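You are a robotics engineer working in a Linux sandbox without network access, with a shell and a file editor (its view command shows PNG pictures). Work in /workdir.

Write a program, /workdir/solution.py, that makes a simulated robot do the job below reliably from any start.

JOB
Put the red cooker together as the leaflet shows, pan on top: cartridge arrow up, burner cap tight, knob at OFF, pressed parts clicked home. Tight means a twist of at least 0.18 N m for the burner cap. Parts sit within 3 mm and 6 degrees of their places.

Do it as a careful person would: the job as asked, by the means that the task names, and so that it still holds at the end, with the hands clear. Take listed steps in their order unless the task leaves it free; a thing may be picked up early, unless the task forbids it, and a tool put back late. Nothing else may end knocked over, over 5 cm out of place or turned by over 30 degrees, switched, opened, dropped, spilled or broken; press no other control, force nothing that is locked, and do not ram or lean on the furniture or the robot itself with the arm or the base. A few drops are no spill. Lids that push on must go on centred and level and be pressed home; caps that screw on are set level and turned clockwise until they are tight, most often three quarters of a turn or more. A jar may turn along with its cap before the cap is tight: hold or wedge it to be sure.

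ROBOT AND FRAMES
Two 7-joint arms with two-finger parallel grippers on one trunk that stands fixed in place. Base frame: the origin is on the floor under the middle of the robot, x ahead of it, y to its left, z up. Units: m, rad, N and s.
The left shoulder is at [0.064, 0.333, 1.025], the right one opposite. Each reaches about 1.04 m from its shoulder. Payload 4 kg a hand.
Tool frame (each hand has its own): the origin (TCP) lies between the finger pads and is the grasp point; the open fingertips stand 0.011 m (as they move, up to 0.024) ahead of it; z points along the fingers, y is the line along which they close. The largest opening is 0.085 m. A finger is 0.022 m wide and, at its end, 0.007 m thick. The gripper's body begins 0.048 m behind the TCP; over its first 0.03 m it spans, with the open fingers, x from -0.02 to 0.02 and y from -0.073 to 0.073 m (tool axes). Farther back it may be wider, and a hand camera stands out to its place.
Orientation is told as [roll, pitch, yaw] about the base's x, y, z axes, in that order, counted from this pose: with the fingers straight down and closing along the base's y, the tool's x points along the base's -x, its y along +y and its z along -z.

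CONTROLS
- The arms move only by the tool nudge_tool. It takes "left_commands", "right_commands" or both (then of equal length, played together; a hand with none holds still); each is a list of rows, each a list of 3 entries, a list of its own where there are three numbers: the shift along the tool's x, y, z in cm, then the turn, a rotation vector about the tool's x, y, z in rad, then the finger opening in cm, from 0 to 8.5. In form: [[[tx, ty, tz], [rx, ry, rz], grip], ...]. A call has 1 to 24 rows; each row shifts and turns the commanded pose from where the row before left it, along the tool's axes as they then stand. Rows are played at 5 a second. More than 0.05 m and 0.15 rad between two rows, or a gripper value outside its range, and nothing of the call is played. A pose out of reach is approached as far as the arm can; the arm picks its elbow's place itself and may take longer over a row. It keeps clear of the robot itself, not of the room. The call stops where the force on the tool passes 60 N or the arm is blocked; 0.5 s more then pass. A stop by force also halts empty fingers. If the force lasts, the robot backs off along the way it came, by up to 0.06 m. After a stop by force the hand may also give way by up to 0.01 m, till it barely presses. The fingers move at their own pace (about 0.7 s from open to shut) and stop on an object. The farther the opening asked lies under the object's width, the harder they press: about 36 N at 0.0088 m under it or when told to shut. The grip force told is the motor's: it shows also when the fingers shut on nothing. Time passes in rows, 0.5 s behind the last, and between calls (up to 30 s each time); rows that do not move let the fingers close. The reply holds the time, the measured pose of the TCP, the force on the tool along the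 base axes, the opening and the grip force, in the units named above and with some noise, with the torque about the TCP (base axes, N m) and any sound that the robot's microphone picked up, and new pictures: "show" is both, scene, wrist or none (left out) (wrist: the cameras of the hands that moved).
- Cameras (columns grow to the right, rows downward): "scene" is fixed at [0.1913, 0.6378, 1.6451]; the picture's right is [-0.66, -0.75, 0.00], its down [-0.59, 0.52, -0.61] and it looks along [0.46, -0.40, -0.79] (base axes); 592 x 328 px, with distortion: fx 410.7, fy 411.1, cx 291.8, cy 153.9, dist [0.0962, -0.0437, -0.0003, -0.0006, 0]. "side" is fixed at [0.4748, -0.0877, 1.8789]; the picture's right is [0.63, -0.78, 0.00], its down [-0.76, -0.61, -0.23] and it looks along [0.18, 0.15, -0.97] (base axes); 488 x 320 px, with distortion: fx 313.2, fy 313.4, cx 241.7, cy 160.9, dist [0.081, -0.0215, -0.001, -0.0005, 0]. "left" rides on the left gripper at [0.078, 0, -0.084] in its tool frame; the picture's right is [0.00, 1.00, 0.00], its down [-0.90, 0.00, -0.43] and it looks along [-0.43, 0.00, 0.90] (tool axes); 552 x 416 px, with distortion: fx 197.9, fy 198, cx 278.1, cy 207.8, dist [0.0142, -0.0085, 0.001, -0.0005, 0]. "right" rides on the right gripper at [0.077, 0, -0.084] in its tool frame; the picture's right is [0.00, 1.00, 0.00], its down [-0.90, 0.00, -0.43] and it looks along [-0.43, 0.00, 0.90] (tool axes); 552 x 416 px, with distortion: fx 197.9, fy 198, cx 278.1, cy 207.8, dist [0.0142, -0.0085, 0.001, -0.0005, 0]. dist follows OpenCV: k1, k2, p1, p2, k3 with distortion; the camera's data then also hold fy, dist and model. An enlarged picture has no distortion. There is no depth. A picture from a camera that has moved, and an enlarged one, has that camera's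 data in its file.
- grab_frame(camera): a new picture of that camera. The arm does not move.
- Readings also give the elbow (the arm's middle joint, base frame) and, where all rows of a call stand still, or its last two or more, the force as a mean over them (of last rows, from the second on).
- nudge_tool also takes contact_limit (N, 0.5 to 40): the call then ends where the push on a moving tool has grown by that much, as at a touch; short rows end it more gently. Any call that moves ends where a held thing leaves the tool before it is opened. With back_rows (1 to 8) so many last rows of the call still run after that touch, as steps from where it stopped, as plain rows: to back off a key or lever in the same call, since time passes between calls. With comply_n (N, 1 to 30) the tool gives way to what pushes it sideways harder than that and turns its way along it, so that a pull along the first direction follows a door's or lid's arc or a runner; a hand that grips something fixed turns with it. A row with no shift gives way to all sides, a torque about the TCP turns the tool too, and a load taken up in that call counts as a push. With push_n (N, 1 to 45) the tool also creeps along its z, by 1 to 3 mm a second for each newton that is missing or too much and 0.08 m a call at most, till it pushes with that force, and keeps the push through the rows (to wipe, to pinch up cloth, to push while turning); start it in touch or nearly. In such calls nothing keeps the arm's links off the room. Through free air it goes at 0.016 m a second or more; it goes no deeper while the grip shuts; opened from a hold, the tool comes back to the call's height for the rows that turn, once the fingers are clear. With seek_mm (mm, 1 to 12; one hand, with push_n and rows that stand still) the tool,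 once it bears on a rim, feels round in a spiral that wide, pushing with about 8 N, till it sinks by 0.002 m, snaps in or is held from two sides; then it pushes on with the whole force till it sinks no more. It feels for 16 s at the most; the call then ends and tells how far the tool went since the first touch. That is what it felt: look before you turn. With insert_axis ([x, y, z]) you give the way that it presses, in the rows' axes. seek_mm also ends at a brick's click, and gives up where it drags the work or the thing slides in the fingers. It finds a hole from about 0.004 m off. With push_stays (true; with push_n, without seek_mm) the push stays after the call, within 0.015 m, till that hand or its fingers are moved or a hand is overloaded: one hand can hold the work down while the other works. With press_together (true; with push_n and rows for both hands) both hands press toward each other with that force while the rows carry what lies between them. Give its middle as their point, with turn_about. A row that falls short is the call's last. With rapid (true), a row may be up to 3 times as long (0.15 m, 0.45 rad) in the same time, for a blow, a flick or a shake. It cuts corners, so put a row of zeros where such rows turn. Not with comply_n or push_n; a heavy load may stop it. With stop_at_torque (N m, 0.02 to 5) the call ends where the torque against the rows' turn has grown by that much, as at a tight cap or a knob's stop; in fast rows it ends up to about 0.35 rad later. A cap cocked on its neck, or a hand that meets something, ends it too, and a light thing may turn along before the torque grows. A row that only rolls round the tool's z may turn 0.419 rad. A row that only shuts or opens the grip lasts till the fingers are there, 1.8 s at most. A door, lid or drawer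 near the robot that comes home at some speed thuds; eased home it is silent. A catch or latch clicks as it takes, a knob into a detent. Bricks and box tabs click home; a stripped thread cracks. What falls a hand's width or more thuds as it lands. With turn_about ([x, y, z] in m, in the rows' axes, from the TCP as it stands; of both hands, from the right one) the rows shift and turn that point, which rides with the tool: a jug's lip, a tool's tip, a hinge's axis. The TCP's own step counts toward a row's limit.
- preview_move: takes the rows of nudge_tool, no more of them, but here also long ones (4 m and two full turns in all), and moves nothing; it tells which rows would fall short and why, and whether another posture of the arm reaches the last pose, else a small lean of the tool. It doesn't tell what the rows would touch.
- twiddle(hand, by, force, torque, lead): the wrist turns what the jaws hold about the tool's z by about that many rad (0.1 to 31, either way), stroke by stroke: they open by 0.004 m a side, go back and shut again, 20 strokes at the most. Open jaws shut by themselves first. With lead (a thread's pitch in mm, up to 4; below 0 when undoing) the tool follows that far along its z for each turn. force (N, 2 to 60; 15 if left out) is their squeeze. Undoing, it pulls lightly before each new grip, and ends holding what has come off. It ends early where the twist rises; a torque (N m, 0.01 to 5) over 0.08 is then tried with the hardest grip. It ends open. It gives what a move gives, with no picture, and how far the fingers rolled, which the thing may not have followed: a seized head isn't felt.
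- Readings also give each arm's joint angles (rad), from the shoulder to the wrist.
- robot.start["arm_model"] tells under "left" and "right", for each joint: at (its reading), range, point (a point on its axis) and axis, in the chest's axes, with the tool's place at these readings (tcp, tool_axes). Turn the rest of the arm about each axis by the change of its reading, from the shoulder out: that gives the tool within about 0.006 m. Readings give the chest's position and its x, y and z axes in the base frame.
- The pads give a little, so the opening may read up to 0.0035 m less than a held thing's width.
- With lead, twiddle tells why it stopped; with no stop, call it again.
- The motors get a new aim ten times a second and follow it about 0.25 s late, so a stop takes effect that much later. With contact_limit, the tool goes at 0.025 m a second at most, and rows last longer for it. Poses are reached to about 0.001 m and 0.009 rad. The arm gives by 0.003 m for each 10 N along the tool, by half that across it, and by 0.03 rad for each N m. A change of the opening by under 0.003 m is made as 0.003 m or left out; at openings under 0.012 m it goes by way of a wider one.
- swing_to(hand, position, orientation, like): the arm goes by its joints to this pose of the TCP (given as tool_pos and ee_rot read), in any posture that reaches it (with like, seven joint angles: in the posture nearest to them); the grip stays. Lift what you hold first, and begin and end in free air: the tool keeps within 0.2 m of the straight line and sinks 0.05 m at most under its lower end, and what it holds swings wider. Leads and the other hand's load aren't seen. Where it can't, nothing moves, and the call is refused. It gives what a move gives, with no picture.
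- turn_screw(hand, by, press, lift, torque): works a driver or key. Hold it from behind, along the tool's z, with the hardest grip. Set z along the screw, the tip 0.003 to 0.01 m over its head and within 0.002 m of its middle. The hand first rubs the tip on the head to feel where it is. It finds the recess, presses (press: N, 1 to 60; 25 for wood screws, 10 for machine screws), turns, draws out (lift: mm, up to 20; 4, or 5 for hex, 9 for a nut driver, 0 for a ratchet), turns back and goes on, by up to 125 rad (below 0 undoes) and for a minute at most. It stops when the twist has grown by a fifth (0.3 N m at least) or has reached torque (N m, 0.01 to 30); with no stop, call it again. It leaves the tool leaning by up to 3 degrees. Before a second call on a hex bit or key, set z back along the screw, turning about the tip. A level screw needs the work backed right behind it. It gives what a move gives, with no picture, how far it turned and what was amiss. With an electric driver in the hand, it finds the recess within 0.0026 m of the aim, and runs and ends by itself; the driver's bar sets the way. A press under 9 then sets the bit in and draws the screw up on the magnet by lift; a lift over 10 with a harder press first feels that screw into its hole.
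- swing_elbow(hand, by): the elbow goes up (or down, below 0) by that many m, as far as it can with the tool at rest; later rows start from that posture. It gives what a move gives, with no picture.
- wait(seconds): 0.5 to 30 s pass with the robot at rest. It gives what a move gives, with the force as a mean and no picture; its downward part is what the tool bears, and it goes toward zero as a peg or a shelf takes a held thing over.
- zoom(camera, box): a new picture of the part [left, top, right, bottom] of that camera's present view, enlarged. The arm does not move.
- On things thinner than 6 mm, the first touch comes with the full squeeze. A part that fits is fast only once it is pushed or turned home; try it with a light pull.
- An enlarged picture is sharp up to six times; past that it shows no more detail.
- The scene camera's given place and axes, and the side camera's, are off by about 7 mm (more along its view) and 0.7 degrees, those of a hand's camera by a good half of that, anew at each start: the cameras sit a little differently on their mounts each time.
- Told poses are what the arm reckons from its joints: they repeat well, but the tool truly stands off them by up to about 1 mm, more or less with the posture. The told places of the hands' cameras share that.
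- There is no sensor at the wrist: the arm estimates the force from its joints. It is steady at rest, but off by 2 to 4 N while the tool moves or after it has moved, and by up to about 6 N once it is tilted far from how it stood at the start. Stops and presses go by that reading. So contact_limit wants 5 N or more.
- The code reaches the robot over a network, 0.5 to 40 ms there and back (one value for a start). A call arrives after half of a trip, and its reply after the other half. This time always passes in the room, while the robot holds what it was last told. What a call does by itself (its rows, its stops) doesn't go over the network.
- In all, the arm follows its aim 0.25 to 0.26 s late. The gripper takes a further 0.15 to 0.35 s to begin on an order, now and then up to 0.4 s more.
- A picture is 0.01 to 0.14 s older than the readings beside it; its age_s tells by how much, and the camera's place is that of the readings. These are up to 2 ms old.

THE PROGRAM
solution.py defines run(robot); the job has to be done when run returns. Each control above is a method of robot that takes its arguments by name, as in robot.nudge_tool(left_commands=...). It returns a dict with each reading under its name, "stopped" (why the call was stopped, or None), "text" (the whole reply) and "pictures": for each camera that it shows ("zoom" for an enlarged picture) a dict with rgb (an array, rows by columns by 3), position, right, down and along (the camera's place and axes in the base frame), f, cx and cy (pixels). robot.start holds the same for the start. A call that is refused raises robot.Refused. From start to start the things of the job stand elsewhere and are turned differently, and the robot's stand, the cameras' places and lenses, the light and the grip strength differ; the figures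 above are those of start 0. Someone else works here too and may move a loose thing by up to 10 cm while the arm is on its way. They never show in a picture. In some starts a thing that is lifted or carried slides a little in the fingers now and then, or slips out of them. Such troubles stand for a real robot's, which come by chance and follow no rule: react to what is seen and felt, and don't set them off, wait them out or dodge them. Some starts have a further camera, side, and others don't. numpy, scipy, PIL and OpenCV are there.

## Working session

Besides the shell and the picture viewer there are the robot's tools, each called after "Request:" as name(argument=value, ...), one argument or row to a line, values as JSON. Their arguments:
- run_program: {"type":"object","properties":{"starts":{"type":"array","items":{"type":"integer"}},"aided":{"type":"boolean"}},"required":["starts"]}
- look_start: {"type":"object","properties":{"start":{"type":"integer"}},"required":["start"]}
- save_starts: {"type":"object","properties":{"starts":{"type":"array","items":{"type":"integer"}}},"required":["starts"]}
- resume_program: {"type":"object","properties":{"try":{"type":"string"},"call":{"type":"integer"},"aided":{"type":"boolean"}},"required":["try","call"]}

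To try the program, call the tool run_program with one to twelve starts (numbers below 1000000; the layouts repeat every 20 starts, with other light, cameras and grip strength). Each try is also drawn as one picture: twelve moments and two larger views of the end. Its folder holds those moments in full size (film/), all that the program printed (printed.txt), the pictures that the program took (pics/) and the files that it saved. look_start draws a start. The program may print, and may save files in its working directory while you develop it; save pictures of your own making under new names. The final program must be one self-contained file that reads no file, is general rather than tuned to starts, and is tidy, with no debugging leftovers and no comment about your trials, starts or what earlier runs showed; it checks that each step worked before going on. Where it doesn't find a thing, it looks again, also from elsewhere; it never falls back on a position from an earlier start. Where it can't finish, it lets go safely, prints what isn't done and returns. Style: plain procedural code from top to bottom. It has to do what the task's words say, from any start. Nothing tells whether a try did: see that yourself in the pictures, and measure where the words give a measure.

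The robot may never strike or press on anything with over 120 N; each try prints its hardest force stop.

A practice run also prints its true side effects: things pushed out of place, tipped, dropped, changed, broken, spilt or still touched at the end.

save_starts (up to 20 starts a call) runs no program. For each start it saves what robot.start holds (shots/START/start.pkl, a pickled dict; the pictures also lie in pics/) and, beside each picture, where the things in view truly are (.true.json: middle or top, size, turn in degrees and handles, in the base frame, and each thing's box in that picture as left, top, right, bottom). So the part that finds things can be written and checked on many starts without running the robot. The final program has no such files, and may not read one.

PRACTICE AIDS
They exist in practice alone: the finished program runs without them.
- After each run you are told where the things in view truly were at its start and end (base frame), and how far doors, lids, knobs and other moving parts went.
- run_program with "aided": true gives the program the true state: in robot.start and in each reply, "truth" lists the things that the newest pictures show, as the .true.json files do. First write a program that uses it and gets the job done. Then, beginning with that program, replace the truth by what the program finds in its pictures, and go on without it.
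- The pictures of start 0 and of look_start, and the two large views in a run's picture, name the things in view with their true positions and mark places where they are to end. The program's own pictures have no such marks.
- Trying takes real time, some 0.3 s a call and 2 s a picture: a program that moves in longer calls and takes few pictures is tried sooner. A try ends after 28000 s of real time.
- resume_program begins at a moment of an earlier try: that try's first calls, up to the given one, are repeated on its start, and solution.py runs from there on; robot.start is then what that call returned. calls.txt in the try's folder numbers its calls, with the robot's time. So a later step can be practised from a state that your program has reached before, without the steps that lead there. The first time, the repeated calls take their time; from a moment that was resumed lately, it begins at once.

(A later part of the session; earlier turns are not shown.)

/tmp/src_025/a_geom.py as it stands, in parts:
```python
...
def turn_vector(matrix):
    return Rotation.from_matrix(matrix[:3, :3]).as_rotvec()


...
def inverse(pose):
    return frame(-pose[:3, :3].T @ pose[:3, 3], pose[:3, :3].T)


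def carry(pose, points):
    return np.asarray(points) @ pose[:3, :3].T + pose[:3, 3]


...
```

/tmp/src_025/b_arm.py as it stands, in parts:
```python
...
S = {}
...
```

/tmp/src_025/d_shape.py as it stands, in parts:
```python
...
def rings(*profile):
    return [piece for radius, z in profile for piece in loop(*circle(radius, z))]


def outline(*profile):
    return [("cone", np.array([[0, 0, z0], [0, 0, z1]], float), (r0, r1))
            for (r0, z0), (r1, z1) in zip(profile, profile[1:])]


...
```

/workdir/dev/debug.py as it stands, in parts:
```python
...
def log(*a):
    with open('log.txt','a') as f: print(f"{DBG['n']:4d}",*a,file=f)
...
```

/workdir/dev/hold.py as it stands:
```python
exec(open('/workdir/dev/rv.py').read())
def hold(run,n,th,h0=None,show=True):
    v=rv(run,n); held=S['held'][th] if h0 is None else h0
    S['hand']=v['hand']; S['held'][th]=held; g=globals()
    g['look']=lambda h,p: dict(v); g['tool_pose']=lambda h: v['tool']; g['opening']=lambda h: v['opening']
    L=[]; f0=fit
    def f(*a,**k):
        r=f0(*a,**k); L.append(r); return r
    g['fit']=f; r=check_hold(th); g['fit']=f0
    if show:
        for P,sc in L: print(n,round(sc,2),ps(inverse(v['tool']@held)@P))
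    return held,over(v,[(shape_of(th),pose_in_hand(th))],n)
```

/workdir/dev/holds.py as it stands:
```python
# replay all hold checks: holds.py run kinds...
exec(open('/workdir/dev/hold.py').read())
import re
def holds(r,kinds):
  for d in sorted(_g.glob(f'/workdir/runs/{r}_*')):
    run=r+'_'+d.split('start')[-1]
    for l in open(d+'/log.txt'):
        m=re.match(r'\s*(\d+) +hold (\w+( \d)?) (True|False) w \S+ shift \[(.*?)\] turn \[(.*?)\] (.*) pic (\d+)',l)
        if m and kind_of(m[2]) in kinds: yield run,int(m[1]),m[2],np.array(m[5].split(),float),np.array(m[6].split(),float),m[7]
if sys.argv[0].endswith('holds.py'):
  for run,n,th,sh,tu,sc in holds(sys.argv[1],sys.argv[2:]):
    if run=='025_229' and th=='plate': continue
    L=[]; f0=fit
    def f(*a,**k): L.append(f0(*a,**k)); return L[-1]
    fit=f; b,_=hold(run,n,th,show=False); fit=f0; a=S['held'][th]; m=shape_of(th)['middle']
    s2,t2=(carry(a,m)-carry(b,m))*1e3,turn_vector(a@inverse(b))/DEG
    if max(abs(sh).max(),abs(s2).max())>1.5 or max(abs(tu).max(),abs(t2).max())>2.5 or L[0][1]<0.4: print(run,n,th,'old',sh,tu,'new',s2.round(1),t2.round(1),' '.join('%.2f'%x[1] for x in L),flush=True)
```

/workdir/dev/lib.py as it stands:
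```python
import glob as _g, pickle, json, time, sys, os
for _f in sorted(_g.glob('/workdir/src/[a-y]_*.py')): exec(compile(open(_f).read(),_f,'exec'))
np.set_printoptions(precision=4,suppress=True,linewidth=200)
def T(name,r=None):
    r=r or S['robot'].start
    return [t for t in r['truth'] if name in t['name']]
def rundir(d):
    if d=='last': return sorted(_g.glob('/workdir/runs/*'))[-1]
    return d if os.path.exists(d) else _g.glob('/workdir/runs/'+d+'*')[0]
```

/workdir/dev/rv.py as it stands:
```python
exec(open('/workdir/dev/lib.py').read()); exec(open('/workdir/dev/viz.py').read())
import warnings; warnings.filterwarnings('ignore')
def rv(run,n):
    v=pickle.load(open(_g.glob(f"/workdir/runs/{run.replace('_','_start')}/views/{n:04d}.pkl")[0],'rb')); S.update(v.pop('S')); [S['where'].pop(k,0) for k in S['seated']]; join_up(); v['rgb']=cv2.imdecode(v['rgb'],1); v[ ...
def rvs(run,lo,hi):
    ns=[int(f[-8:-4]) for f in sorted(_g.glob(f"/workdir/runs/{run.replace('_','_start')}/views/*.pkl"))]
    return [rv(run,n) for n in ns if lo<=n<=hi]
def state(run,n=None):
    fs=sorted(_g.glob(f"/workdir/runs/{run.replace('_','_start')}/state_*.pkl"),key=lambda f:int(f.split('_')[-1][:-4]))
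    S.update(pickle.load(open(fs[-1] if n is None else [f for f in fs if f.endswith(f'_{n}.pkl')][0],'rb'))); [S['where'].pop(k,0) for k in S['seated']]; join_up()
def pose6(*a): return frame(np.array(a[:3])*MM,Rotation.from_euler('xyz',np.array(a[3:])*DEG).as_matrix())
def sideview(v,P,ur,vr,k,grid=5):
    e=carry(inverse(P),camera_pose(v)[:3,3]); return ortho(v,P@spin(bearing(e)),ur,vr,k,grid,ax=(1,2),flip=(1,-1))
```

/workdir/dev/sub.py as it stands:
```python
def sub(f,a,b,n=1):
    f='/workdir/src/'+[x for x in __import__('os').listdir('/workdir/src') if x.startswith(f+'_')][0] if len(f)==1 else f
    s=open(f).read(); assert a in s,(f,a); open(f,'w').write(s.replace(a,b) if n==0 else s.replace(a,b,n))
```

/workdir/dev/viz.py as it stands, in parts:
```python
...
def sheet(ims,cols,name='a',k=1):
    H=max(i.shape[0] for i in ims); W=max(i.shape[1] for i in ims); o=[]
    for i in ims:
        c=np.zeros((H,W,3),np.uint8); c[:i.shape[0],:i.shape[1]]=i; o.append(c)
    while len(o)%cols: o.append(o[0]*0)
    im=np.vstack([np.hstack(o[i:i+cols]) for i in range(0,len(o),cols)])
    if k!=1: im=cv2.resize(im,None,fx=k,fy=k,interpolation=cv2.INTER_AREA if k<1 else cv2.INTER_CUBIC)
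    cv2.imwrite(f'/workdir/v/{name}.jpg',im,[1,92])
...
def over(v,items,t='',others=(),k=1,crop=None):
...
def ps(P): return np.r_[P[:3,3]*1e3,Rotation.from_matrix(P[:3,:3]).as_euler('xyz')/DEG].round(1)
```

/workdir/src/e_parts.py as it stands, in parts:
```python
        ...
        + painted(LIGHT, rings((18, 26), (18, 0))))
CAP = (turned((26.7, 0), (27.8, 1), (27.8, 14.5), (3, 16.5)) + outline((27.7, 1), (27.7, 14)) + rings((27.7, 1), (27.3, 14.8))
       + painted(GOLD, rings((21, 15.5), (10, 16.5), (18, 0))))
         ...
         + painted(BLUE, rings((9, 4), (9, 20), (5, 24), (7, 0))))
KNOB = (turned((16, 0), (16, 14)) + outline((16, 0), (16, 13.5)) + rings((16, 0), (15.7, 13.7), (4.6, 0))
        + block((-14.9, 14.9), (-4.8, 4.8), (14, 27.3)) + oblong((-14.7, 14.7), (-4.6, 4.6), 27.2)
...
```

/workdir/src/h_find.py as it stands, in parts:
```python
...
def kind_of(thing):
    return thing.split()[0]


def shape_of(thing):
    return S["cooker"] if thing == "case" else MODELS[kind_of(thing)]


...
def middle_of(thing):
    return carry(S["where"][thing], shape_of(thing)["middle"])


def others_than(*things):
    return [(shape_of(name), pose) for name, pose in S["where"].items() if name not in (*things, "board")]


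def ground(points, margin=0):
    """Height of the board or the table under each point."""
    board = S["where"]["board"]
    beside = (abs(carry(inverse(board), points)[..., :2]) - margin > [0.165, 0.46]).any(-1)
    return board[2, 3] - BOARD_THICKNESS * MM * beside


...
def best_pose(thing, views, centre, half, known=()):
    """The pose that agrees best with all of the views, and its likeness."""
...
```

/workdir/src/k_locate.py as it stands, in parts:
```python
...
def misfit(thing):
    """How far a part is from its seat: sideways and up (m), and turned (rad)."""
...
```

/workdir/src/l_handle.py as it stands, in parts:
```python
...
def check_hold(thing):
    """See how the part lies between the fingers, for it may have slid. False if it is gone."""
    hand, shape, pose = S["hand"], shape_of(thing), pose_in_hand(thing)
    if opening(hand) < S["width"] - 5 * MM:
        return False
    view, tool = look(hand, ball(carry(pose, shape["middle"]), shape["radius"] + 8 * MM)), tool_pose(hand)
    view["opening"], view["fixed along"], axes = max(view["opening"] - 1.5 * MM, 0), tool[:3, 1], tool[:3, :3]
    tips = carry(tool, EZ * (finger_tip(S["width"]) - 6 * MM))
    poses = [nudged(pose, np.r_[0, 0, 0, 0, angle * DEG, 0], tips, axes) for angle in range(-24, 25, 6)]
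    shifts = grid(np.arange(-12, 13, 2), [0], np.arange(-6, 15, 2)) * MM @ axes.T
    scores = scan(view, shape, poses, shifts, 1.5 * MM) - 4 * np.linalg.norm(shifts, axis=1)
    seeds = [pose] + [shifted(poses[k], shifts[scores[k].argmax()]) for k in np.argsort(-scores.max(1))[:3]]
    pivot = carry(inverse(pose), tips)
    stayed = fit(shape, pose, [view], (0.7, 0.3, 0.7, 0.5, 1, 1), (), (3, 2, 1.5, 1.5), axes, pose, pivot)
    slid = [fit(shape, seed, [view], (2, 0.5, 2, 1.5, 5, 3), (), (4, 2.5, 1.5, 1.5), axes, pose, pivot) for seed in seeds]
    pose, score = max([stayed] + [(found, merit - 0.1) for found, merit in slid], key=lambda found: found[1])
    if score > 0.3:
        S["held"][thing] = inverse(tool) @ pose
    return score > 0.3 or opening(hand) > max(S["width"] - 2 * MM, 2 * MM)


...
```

View /workdir/v/a.jpg

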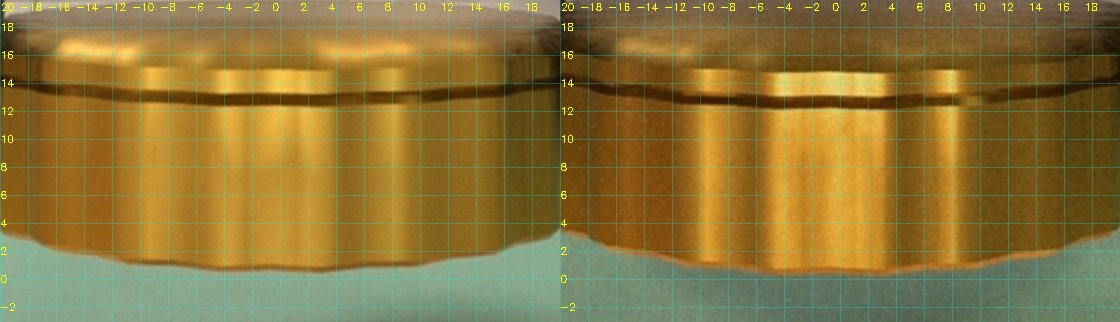

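```bash
cd /workdir; cat > /tmp/e4.py <<'E'
exec(open('/workdir/dev/sub.py').read())
sub('e','rings((27.7, 1), (27.3, 14.8))','rings((27.7, 1), (27.7, 12.5), (27.3, 14.8))')
sub('l','''    pose, score = max([stayed] + [(found, merit - 0.1) for found, merit in slid], key=lambda found: found[1])
''','''    slid = [(found, merit - 0.06 - 12 * np.linalg.norm(carry(found, pivot) - tips) - 0.2 * np.linalg.norm(turn_vector(found @ inverse(pose))))
            for found, merit in slid]
    pose, score = max([stayed, *slid], key=lambda found: found[1])
''')
E
python3 /tmp/e4.py; python3 dev/holds.py 025 cap plate prong lever | sed 's/  */ /g' | grep -v " old \[ *-\?[01]\.. *-\?0\.. *-\?[01]\.. *\]"; python3 dev/holds.py 024 cap | sed 's/  */ /g'
cat > dev/best.py <<'E'
# replay the close looks: best.py run kinds...
exec(open('/workdir/dev/rv.py').read())
import re
def looks(r,kinds):
  for d in sorted(_g.glob(f'/workdir/runs/{r}_*')):
    run=r+'_'+d.split('start')[-1]
    for l in open(d+'/log.txt'):
        m=re.match(r'\s*(\d+) best (\w+( \d)?) (.*?) \|case (.*) \d+s',l)
        if not m or kind_of(m[2]) not in kinds: continue
        n,th=int(m[1]),m[2]; vs=rvs(run,n-9,n); on=misfit(th)[0]<0.02
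        yield run,n,th,(vs[-4::2] if on else vs[-2:]),on,m[5]
if sys.argv[0].endswith('best.py'):
  for run,n,th,vs,on,old in looks(sys.argv[1],sys.argv[2:]):
    mid=middle_of(th); P,sc=best_pose(th,vs,np.r_[mid[:2],ground(mid)],0.03,[S['where'][th]])
    print(run[4:],n,th,old,'->',P is not None and ' '.join(map(str,ps(inverse(S['where']['case'])@P))),round(sc,2),flush=True)
E
python3 dev/best.py 025 cap
```

```text
025_220 317 prong 4 old [ 0.1 0.2 -7.1] [1.4 4.4 0.5] new [ 0.6 0.1 -8. ] [1. 4. 0.2] 0.41 0.42 0.71 0.74 0.74
025_220 419 lever old [2.7 0.2 3.5] [ 0. -0.2 -0.2] new [2.7 0.1 3.4] [-0.1 -1.3 0.2] 0.05 0.06 0.69 0.68 0.69
025_222 122 cap old [-3.7 0.6 12.1] [-0.2 5.4 0.4] new [ 0.4 0. -0.7] [-0. -0.5 0.1] 0.43 0.43 0.37 0.41 0.41
025_222 216 plate old [-0. -0. 2.4] [-0. -1.6 0.1] new [-0.1 0.1 3. ] [ 0. -2.1 0.1] 0.71 0.71 0.71 0.45 0.71
025_223 233 plate old [0.1 0.1 6.4] [-0.1 -4.6 -0. ] new [0. 0. 6.3] [-0.2 -4.3 -0. ] 0.70 0.70 0.70 0.58 0.34
025_227 284 plate old [ 0.2 -0. 6. ] [ 0.1 -4.7 0.2] new [0.1 0.1 6.1] [ 0.1 -4.6 0.1] 0.51 0.61 0.68 0.43 0.33
025_227 294 plate old [-0.7 -0.3 4.9] [-0. -3.4 -0.1] new [-0.7 -0.3 4.9] [-0. -3.4 -0.1] 0.57 0.73 0.73 0.73 0.31
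025_227 333 plate old [-0. -0.3 6.5] [-0.2 -5. -0.1] new [-0. -0.4 6.6] [-0.2 -5. -0.1] 0.50 0.68 0.68 0.39 0.32
025_227 809 lever old [ 0.3 0.1 -5.6] [ -0.2 -31.6 0.2] new [-0.4 0. 0.4] [-0. -2.3 -0. ] 0.56 0.59 0.63 0.66 0.49
025_227 811 lever old [1.2 0.1 3.2] [ 0.1 -6.1 0.1] new [1.2 0. 3.2] [ 0.1 -6.1 0. ] 0.27 0.45 0.61 0.61 0.62
024_202 126 cap old [-3.4 0.5 11.5] [-0.2 4.1 -0.4] new [ 0.3 0. -0.6] [ 0. -0.8 0. ] 0.46 0.46 0.43 0.41 0.41
024_202 128 cap old [0.7 0.5 3.6] [ 0. 5.6 -0.2] new [-0.5 -0.1 -0.7] [ 0.1 1.5 -0.1] 0.37 0.41 0.45 0.38 0.37
220 119 cap -110.1 340.0 -0.0 -0.5 1.1 -3.0 0.65 -> -110.1 340.1 0.1 -0.4 0.6 -2.5 0.62
220 171 cap -0.9 55.3 72.3 -0.6 -0.7 -150.0 0.67 -> -0.8 55.3 72.2 -0.3 0.3 -1.2 0.68
222 114 cap -164.7 366.7 0.3 -1.8 -24.6 4.9 0.70 -> -164.7 366.7 0.3 -1.1 -24.8 3.6 0.68
222 135 cap -109.7 370.9 0.5 -0.4 0.8 3.3 0.68 -> -109.7 371.0 0.4 0.1 0.6 4.3 0.66
222 187 cap 0.2 55.1 72.5 0.0 -1.0 -157.5 0.75 -> 0.3 55.2 72.4 -0.3 0.8 -7.6 0.72
223 162 cap -134.0 333.7 -0.1 -0.9 0.2 7.3 0.63 -> -134.0 333.8 -0.1 -0.2 0.3 7.4 0.6
223 214 cap -0.6 55.3 72.2 0.6 0.6 3.2 0.71 -> -0.6 55.5 72.0 0.3 0.8 -27.2 0.68
226 262 cap -109.6 340.0 0.1 0.4 1.1 -4.8 0.69 -> -109.6 339.9 0.2 0.3 0.7 -4.7 0.68
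226 313 cap 0.3 54.6 72.2 -0.2 -0.5 -149.5 0.67 -> 0.3 54.6 72.2 -0.3 -0.6 -150.3 0.68
227 137 cap -152.4 343.3 -0.2 0.8 -0.3 5.2 0.67 -> -152.2 343.1 -0.0 -0.4 -0.5 5.5 0.66
227 190 cap -0.6 54.4 72.8 0.1 0.8 42.2 0.69 -> -0.6 54.5 72.7 0.7 0.4 47.4 0.67
229 138 cap -162.2 334.4 0.4 0.4 0.9 -4.9 0.69 -> -162.2 334.5 0.4 0.6 0.4 26.0 0.67
229 190 cap -0.7 55.2 72.6 -0.4 -0.5 -135.6 0.73 -> -0.7 55.3 72.6 -0.1 0.5 -2.1 0.71
232 139 cap -139.9 370.9 0.1 -1.1 0.5 7.3 0.70 -> -139.9 370.9 0.1 -0.6 0.4 8.2 0.68
232 191 cap -0.3 55.0 72.0 -0.6 -0.5 -143.6 0.67 -> -0.3 54.9 72.2 -0.3 -0.7 -145.7 0.68
234 157 cap -109.2 340.1 0.2 -0.9 0.9 -3.8 0.71 -> -109.1 340.1 0.3 -0.4 0.6 -4.1 0.69
234 209 cap -0.9 55.6 72.0 -0.8 -0.5 -152.3 0.69 -> -0.8 55.6 71.9 -0.6 -0.6 -151.5 0.7
```

```bash
cd /workdir; python3 dev/best.py 025 knob lever | awk '($4<-70 && $4>-85 && $6>55)'; grep -h "best knob" runs/025_start22[07]/log.txt | cut -c1-150
```

```text
220 460 lever -80.5 -65.0 63.6 -0.8 1.8 -5.1 0.52 0.37 -> -80.5 -65.0 63.6 -0.5 1.8 -2.7 0.52
220 495 knob -77.6 -117.6 64.9 -0.4 -0.0 -179.7 0.60 0.39 -> -77.6 -117.6 64.9 -0.5 0.1 -179.7 0.59
222 432 lever -79.1 -64.7 61.8 2.5 -0.4 5.6 0.54 0.46 -> -79.1 -64.9 61.9 1.9 -0.4 9.6 0.52
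222 464 knob -78.1 -117.2 63.4 -0.5 -0.1 179.9 0.60 0.41 -> -78.1 -117.2 63.4 -0.5 -0.1 179.9 0.6
223 565 lever -79.3 -63.8 63.3 0.1 0.5 6.3 0.52 0.42 -> -79.3 -63.7 63.2 0.3 0.9 7.0 0.52
223 596 knob -77.2 -117.6 64.2 -0.6 -0.1 -179.6 0.57 0.44 -> -77.3 -117.6 64.3 -0.5 -0.1 -179.6 0.56
226 728 lever -79.0 -64.5 62.6 0.5 0.6 18.0 0.55 0.44 -> -79.1 -64.5 62.6 0.5 0.7 11.7 0.53
226 765 knob -77.8 -117.0 62.3 0.3 -0.1 179.9 0.61 0.36 -> -77.8 -117.0 62.2 0.2 -0.1 179.7 0.6
227 801 lever -76.9 -64.1 63.6 1.7 -1.0 173.0 0.60 0.47 -> -77.0 -64.1 63.6 1.7 -1.2 176.4 0.59
227 824 lever -77.2 -67.0 64.9 -0.9 1.3 -169.5 0.54 0.44 -> -77.1 -67.1 64.8 -0.8 1.2 -172.2 0.53
227 885 knob -76.6 -115.7 65.7 0.2 0.4 179.7 0.57 0.40 -> -76.6 -115.7 65.7 0.1 0.4 179.7 0.57
227 906 knob -76.9 -116.5 66.4 0.1 0.6 179.8 0.56 0.40 -> -76.9 -116.5 66.4 0.1 0.6 179.8 0.56
227 924 knob -78.7 -116.3 65.2 0.2 0.3 179.9 0.51 0.31 -> -78.7 -116.3 65.3 0.1 0.2 179.8 0.51
229 1500 lever -79.3 -64.5 61.3 2.3 -0.5 2.1 0.57 0.45 -> -79.3 -64.5 61.3 2.4 -0.4 1.7 0.55
229 1534 knob -77.8 -117.9 63.7 -0.5 -0.1 -179.9 0.60 0.44 -> -77.8 -117.9 63.7 -0.5 -0.1 -179.9 0.59
232 516 lever -79.5 -65.4 61.6 1.1 -0.5 -171.8 0.61 0.46 -> -79.4 -65.4 61.7 1.2 -0.4 -173.2 0.6
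232 575 knob -78.0 -117.0 63.4 -0.6 -0.1 179.9 0.61 0.49 -> -78.0 -117.0 63.4 -0.6 -0.1 179.9 0.61
234 542 lever -78.7 -65.0 62.8 -1.2 0.1 -1.9 0.52 0.38 -> -78.8 -65.0 62.8 -0.9 0.5 -1.3 0.5
234 580 knob -77.7 -116.5 63.6 0.1 -0.1 -180.0 0.59 0.40 -> -77.7 -116.5 63.6 0.0 -0.1 -180.0 0.58
 465 best knob 568.8 379.5 753.2 -0.6 0.2 -131.0 |case -124.9 265.1 2.2 -0.6 0.2 -130.2 0.57 0.34 1s pic 70
 495 best knob 610.9 -3.4 816.3 -0.4 -0.0 179.3 |case -77.6 -117.6 64.9 -0.4 -0.0 -179.7 0.60 0.39 1s pic 74
 829 best knob 503.0 248.0 756.2 90.9 -12.5 -82.8 |case -181.9 212.2 6.2 90.9 -12.5 -83.6 0.72 0.54 1s pic 133
 855 best knob 594.5 341.3 753.2 0.2 0.7 119.4 |case -89.0 304.2 3.2 0.2 0.7 118.6 0.55 0.37 1s pic 136
 885 best knob 612.8 -77.9 815.9 0.2 0.4 -179.1 |case -76.6 -115.7 65.7 0.2 0.4 179.7 0.57 0.40 1s pic 140
 906 best knob 613.0 -77.8 816.1 0.1 0.6 -179.1 |case -76.9 -116.5 66.4 0.1 0.6 179.8 0.56 0.40 1s pic 142
 924 best knob 611.3 -77.6 815.0 0.2 0.3 -179.0 |case -78.7 -116.3 65.2 0.2 0.3 179.9 0.51 0.31 1s pic 145
```

```bash
cd /workdir; grep -m3 "pointer knob" dev/all.txt; grep -m2 "lever grip" dev/all.txt; cat > /tmp/t5.py <<'E'
exec(open('/workdir/dev/best.py').read().split('if sys.argv')[0])
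ims=[]
for run,n,th,vs,on,old in looks('025',['knob']):
    if (run[4:],n) not in (('220',465),('220',495),('227',829),('232',575)): continue
    mid=middle_of(th); P,sc=best_pose(th,vs,np.r_[mid[:2],ground(mid)],0.03,[S['where'][th]])
    ims+=[over(v,[(shape_of(th),P)],f'{run} {n}',others_than(th),k=2,crop=420) for v in vs]
sheet(ims,4)
E
python3 /tmp/t5.py
```

```text
    pointer knob [0.569, 0.38, 0.766] [0.032, 0.032, 0.028] -41.0 0 [0.752, 0.78] 
    pointer knob [0.492, 0.346, 0.756] [0.032, 0.032, 0.028] 83.0 90 [0.738, 0.773] 
    pointer knob [0.535, 0.333, 0.766] [0.032, 0.032, 0.028] -79.0 0 [0.752, 0.78] 
    lever grip [0.493, 0.235, 0.749] [0.018, 0.018, 0.024] -134.0 90 [0.736, 0.761] 
    lever grip [0.585, 0.267, 0.761] [0.018, 0.018, 0.024] -33.0 87 [0.749, 0.773] 
```

View /workdir/v/a.jpg

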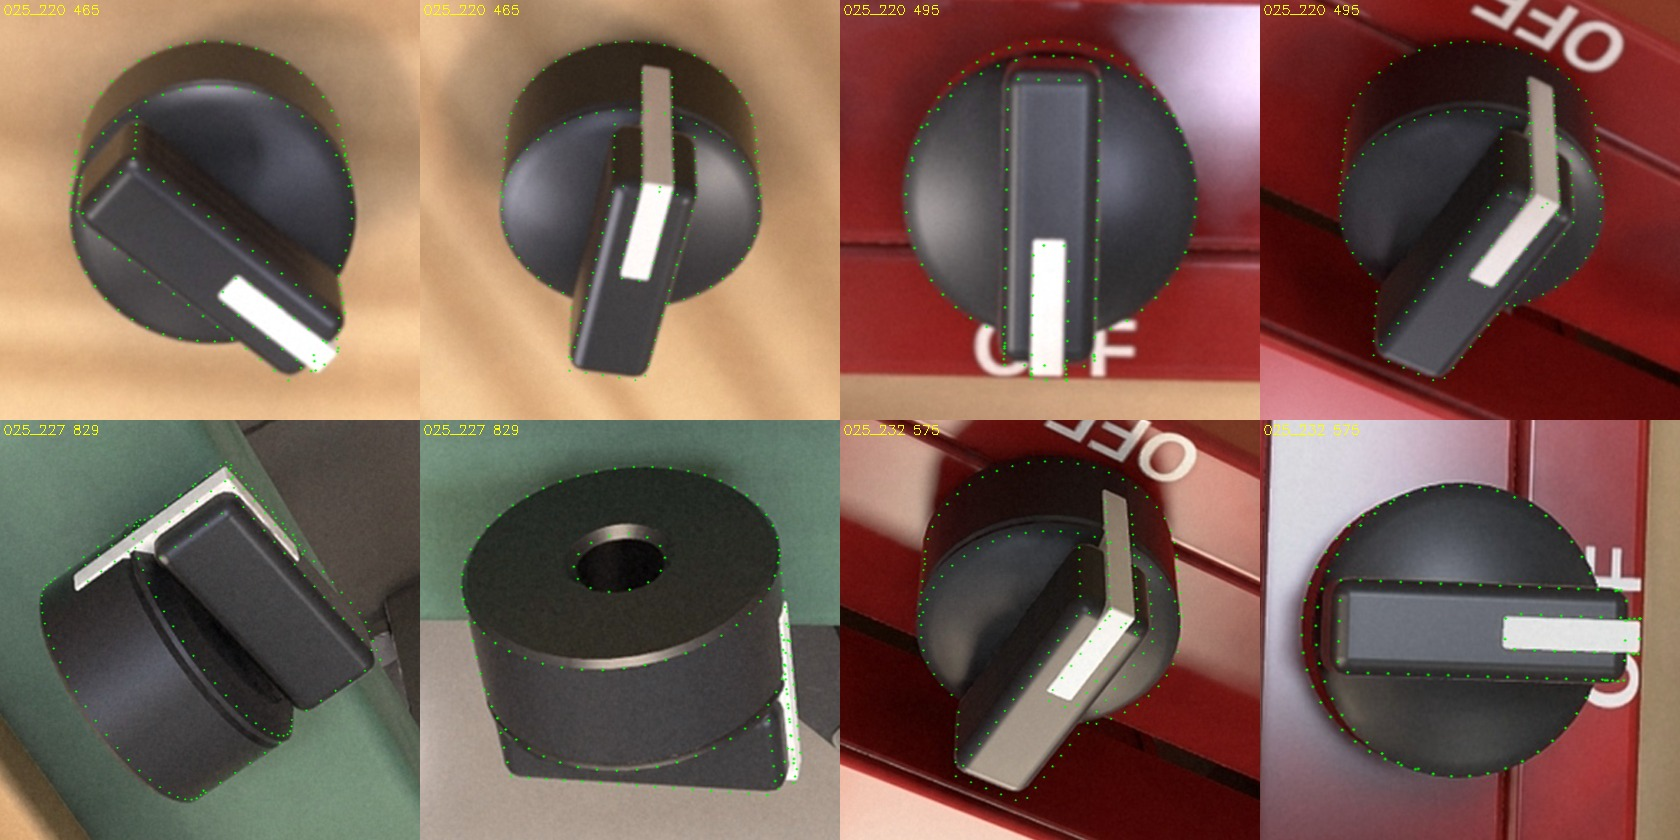

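```bash
cd /workdir; for k in pin drum cap plate prong cartridge hood lever knob; do echo "$k: $(grep -h "home? $k" runs/025_*/log.txt | sed 's/.*\(True\|False\) \[ */\1 /; s/\]/;/; s/True //; s/  */ /g' | tr '\n' ' ')"; done; echo; for k in pin drum cap prong cartridge hood lever knob; do echo "$k touch: $(grep -h -E "NOTE (touch|sought) $k" runs/025_*/log.txt | sed 's/.*NOTE touch [a-z]*\( [1-4]\)\? //; s/.*NOTE sought [a-z]*\( [1-4]\)\? /->/; s/  */ /g' | tr '\n' ' ')"; done
```

```text
pin: 0.1 0. 0.1; 0.2 -0. 0.1; 0. -0. 0.1; 0.3 -0.1 0.2; 0.4 -0.2 0.2; 0.5 0.2 0.1; 0.4 -0. 0.3; 0.3 0.3 0. ; 
drum: 0.5 0. 0.1; 0.5 0. 0.1; 0.9 -0.1 0.1; 0.9 0.1 0.1; 0.6 0. 0.1; 0.9 0.2 0.1; 0.9 0.1 0.3; 0.9 0.2 1.4; 
cap: 0.5 1.3 0.9; 0.6 1.4 1. ; 0.4 1. 0.8; 0.6 1.1 0.6; 0.5 1.2 0.8; 0.6 1. 0.7; 0.5 0.8 0.7; 0.2 0.9 0.9; 
plate: 0.4 0.3 1. ; 0.7 -0.1 0.5; 1.6 0.2 0.7; 0.9 -0.4 0.5; 1. 0.9 0.3; 1. -0.3 0.6; 0.3 0.2 0.5; 
prong: 0.8 0.5 0.7; 1.1 -0.4 0.4; 0.6 0.6 0.8; 0.5 -0.3 0.6; 0.8 -0.1 0.7; 1.1 -0.8 0.7; 0.5 0.3 1.1; 1.2 -0.5 0.8; 1.3 -0.3 0.5; 0.3 -0.7 0.2; 0.9 -0.1 0.3; 0.3 0.4 0.4; 0.5 -0.4 0.8; False 3.6 -1.4 0.4; False 2.9 -1.9 0.4; False 2.8 -1.6 0.7; 2.5 -1.9 1.1; 0.8 -0.2 0.8; 1.6 -0.3 0.4; False 3.6 -13.4 0.2; False 1.3 -13.1 0.2; False 2.1 -12.9 2.1; False 4.6 -12.8 2.5; False 3.2 -13.3 0.8; False 0.9 -12.8 0.3; False 1.3 -12.8 0.3; False 0.4 -12.9 0.3; False 2.3 -12.9 2.3; False 3.8 -13.1 1.5; False 2.3 -13.2 0.7; False 3.1 -13.2 1. ; False 3.9 -13. 0.9; False 4.9 -13.1 1.2; False 3. -13. 0.4; False 2. -13. 1.2; False 3.3 -13.5 0.9; False 1.7 -13.2 0. ; False 2.6 -13.3 0.1; False 0.9 -12.9 0.2; False 1.5 -13.5 0.4; False 21. -33. 91.5; False 2.9 -13.4 2. ; False 4.5 -13.2 0.8; False 3. -13.2 1.1; False 4.4 -13.2 2. ; False 23.3 -27.5 90.8; 0.6 -0.6 0.6; 0.4 0.4 0.7; 0.4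 -0.6 0.6; 0.3 0.1 0.8; 1.9 -0.2 0.5; 2.1 -0.8 0.4; 0.4 -0.2 0.6; 1.1 -0.7 0.5; 
cartridge: 0.3 1.4 0.4; 0.2 1. 0.3; 0.4 1.2 0.5; 1.1 1. 0.2; 0.7 1.8 0.2; 1.2 0.7 0.3; 0.2 0.9 0.2; 1.3 1.3 0. ; 
hood: 0.4 1. 0.3; 0.3 0.8 0.7; 0.5 0.7 0.5; 1.2 0.6 0.3; False 2.8 0.6 0.7; False 5.8 1.3 5. ; 0.5 2.2 0.2; 0.9 -0.2 0.5; 0.2 -0.1 0.6; 0.9 1. 0.5; 
lever: 1.3 2. 1.9; 0.4 0.1 2.6; 1.6 1.4 0.5; 0.9 0.5 0.8; False 2.6 2. 2. ; 1.4 3. 1.6; 0.6 -0.8 2.4; 0.9 -0.5 1.2; 2.1 1.3 1.2; 
knob: 0.9 2.7 0.4; 0.7 1.9 0.5; 0.6 2.6 0.8; 0.5 0.9 0.4; False 0.6 4.1 0.5; False 0.7 4.4 0.7; 1.5 3.5 0.5; 0.8 1.8 0.5; 0.3 1.7 0.6; 0.4 1.9 0.2; 

pin touch: 0.9 0.8 1.4 0.3 1.1 0.7 0.6 0.6 
drum touch: 0.5 0.2 -0.1 0.8 0.5 0.9 0.9 -0.0 
cap touch: 3.7 4.3 4.2 3.9 3.9 4.3 4.4 4.2 
prong touch: 2.0 1.7 1.1 1.8 -0.0 -0.7 1.2 -1.7 -0.8 -0.5 0.2 -0.3 -0.7 3.8 ->2.4 [-2.3 -1.8] 10.4 ->-1.6 [-3. -1.2] 10.9 ->-1.1 [-2.3 -1. ] 10.5 ->-1.3 [-2.1 -1. ] -0.1 -1.5 -7.4 -8.2 -7.7 -8.4 -8.4 -9.4 -8.5 -8.4 -8.3 -8.8 -7.9 -8.1 -7.7 -8.1 -8.7 -7.3 -7.7 -8.0 -7.6 -7.5 -7.0 -8.2 -7.9 -8.1 -7.7 -7.5 -8.1 -7.6 -8.2 -0.2 1.1 0.1 -0.6 2.6 ->2.5 [-1.4 -1.3] 11.1 ->-1.0 [-1.5 -0.8] 0.2 -1.3 
cartridge touch: 1.3 1.2 1.6 1.0 2.2 1.3 1.8 2.1 
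hood touch: 0.8 0.5 0.7 1.1 5.9 ->0.9 [1.9 2.4] 7.5 ->1.7 [ 2.3 -4. ] 1.8 0.5 0.7 1.4 
lever touch: 0.1 0.1 12.0 ->0.9 [0. 1.] 1.2 15.4 ->2.9 [2.5 1.7] 0.9 0.2 2.1 
knob touch: 3.3 2.1 3.1 1.3 5.4 2.1 1.5 2.4 
```

```bash
cd /workdir; python3 - <<'E'
exec(open('/workdir/dev/sub.py').read())
sub('e','outline((16, 0), (16, 13.5)) + rings((16, 0), (15.7, 13.7), (4.6, 0))','outline((16, 0.8), (16, 13)) + rings((15.9, 0.7), (15.8, 13.2), (4.6, 0))')
E
python3 dev/best.py 025 knob | cut -d' ' -f1,2,6,13- | tr '\n' ';'; echo;  python3 dev/stock.py 024_201 024_202 024_206 024_209 025_220 025_222 025_223 025_226 025_227 025_229 025_232 025_234 | sed 's/ [0-9]*s / /g; s/case \[.*\]//'
```

```text
220 465 2.2 -125.0 264.8 2.3 -0.3 0.1 -130.0 0.55;220 495 64.9 -77.8 -117.8 64.9 -0.1 -0.2 -179.6 0.59;222 438 0.2 -162.0 248.2 -0.1 0.3 -0.5 -168.3 0.6;222 464 63.4 -78.4 -117.4 63.6 -0.3 -0.2 180.0 0.59;223 570 1.3 -122.3 266.2 1.2 0.5 0.0 -129.9 0.54;223 596 64.2 -77.5 -117.8 64.2 -0.1 -0.4 -179.5 0.56;226 733 -4.6 -172.8 153.6 -4.1 -24.9 12.8 115.6 0.67;226 765 62.3 -78.1 -116.6 62.4 -0.3 -0.4 179.2 0.61;227 829 6.2 -180.8 212.2 6.8 90.7 -11.2 -83.9 0.71;227 855 3.2 -89.1 304.5 3.1 -0.1 0.5 118.5 0.53;227 885 65.7 -77.0 -115.6 65.3 -0.4 -0.6 179.3 0.57;227 906 66.4 -77.3 -116.4 66.1 -0.3 -0.4 179.5 0.56;227 924 65.2 -78.9 -115.9 65.2 -0.5 0.1 179.5 0.51;229 1505 -0.2 -92.6 267.6 -0.2 -0.6 -0.4 -44.4 0.48;229 1534 63.7 -78.1 -118.1 63.7 -0.2 -0.4 -179.9 0.6;232 521 2.3 -186.7 239.4 3.2 -88.4 56.1 94.3 0.54;232 546 -0.0 -94.4 297.9 0.1 -0.5 0.5 -0.4 0.58;232 575 63.4 -78.1 -117.2 63.4 -0.2 -0.5 180.0 0.6;234 548 -2.7 -169.5 260.4 -2.7 -7.2 -30.9 15.0 0.66;234 580 63.6 -77.8 -116.5 63.5 -0.1 -0.4 179.9 0.57;
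024_201  plat 0.75 hood 0.74 cart 0.68 pan 0.72 drum 0.79 cap 0.73 knob 0.56 leve 0.49 pin 0.78
024_202  plat 0.73 hood 0.73 cart 0.61 pan 0.61 drum 0.83 cap 0.76 knob 0.63 leve 0.62 pin 0.58 ERR5
024_206  plat 0.73 hood 0.78 cart 0.54 pan 0.50 drum 0.68 cap 0.71 knob 0.60 leve 0.62 pin 0.56 ERR661
024_209  plat 0.70 hood 0.79 cart 0.67 pan 0.69 drum 0.61 cap 0.72 knob 0.57 leve 0.44 pin 0.59 4s
025_220  plat 0.75 hood 0.72 cart 0.63 pan 0.61 drum 0.57 cap 0.67 knob 0.55 leve 0.53 pin 0.69
025_222  plat 0.79 hood 0.77 cart 0.58 pan 0.56 drum 0.84 cap 0.76 knob 0.62 leve 0.57 pin 0.74
025_223  plat 0.81 hood 0.78 cart 0.68 pan 0.62 drum 0.82 cap 0.72 knob 0.56 leve 0.60 pin 0.69
025_226  plat 0.52 hood 0.71 cart 0.71 pan 0.58 drum 0.74 cap 0.74 knob 0.69 leve 0.63 pin 0.37 ERR658
025_227  plat 0.79 hood 0.74 cart 0.58 pan 0.54 drum 0.84 cap 0.76 knob 0.63 leve 0.51 pin 0.68
025_229  plat 0.81 hood 0.79 cart 0.65 pan 0.64 drum 0.64 cap 0.74 knob 0.55 leve 0.50 pin 0.67
025_232  plat 0.79 hood 0.72 cart 0.65 pan 0.57 drum 0.84 cap 0.79 knob 0.57 leve 0.46 pin 0.75
025_234  plat 0.83 hood 0.75 cart 0.63 pan 0.56 drum 0.84 cap 0.78 knob 0.68 leve 0.58 pin 0.74
284.344
```

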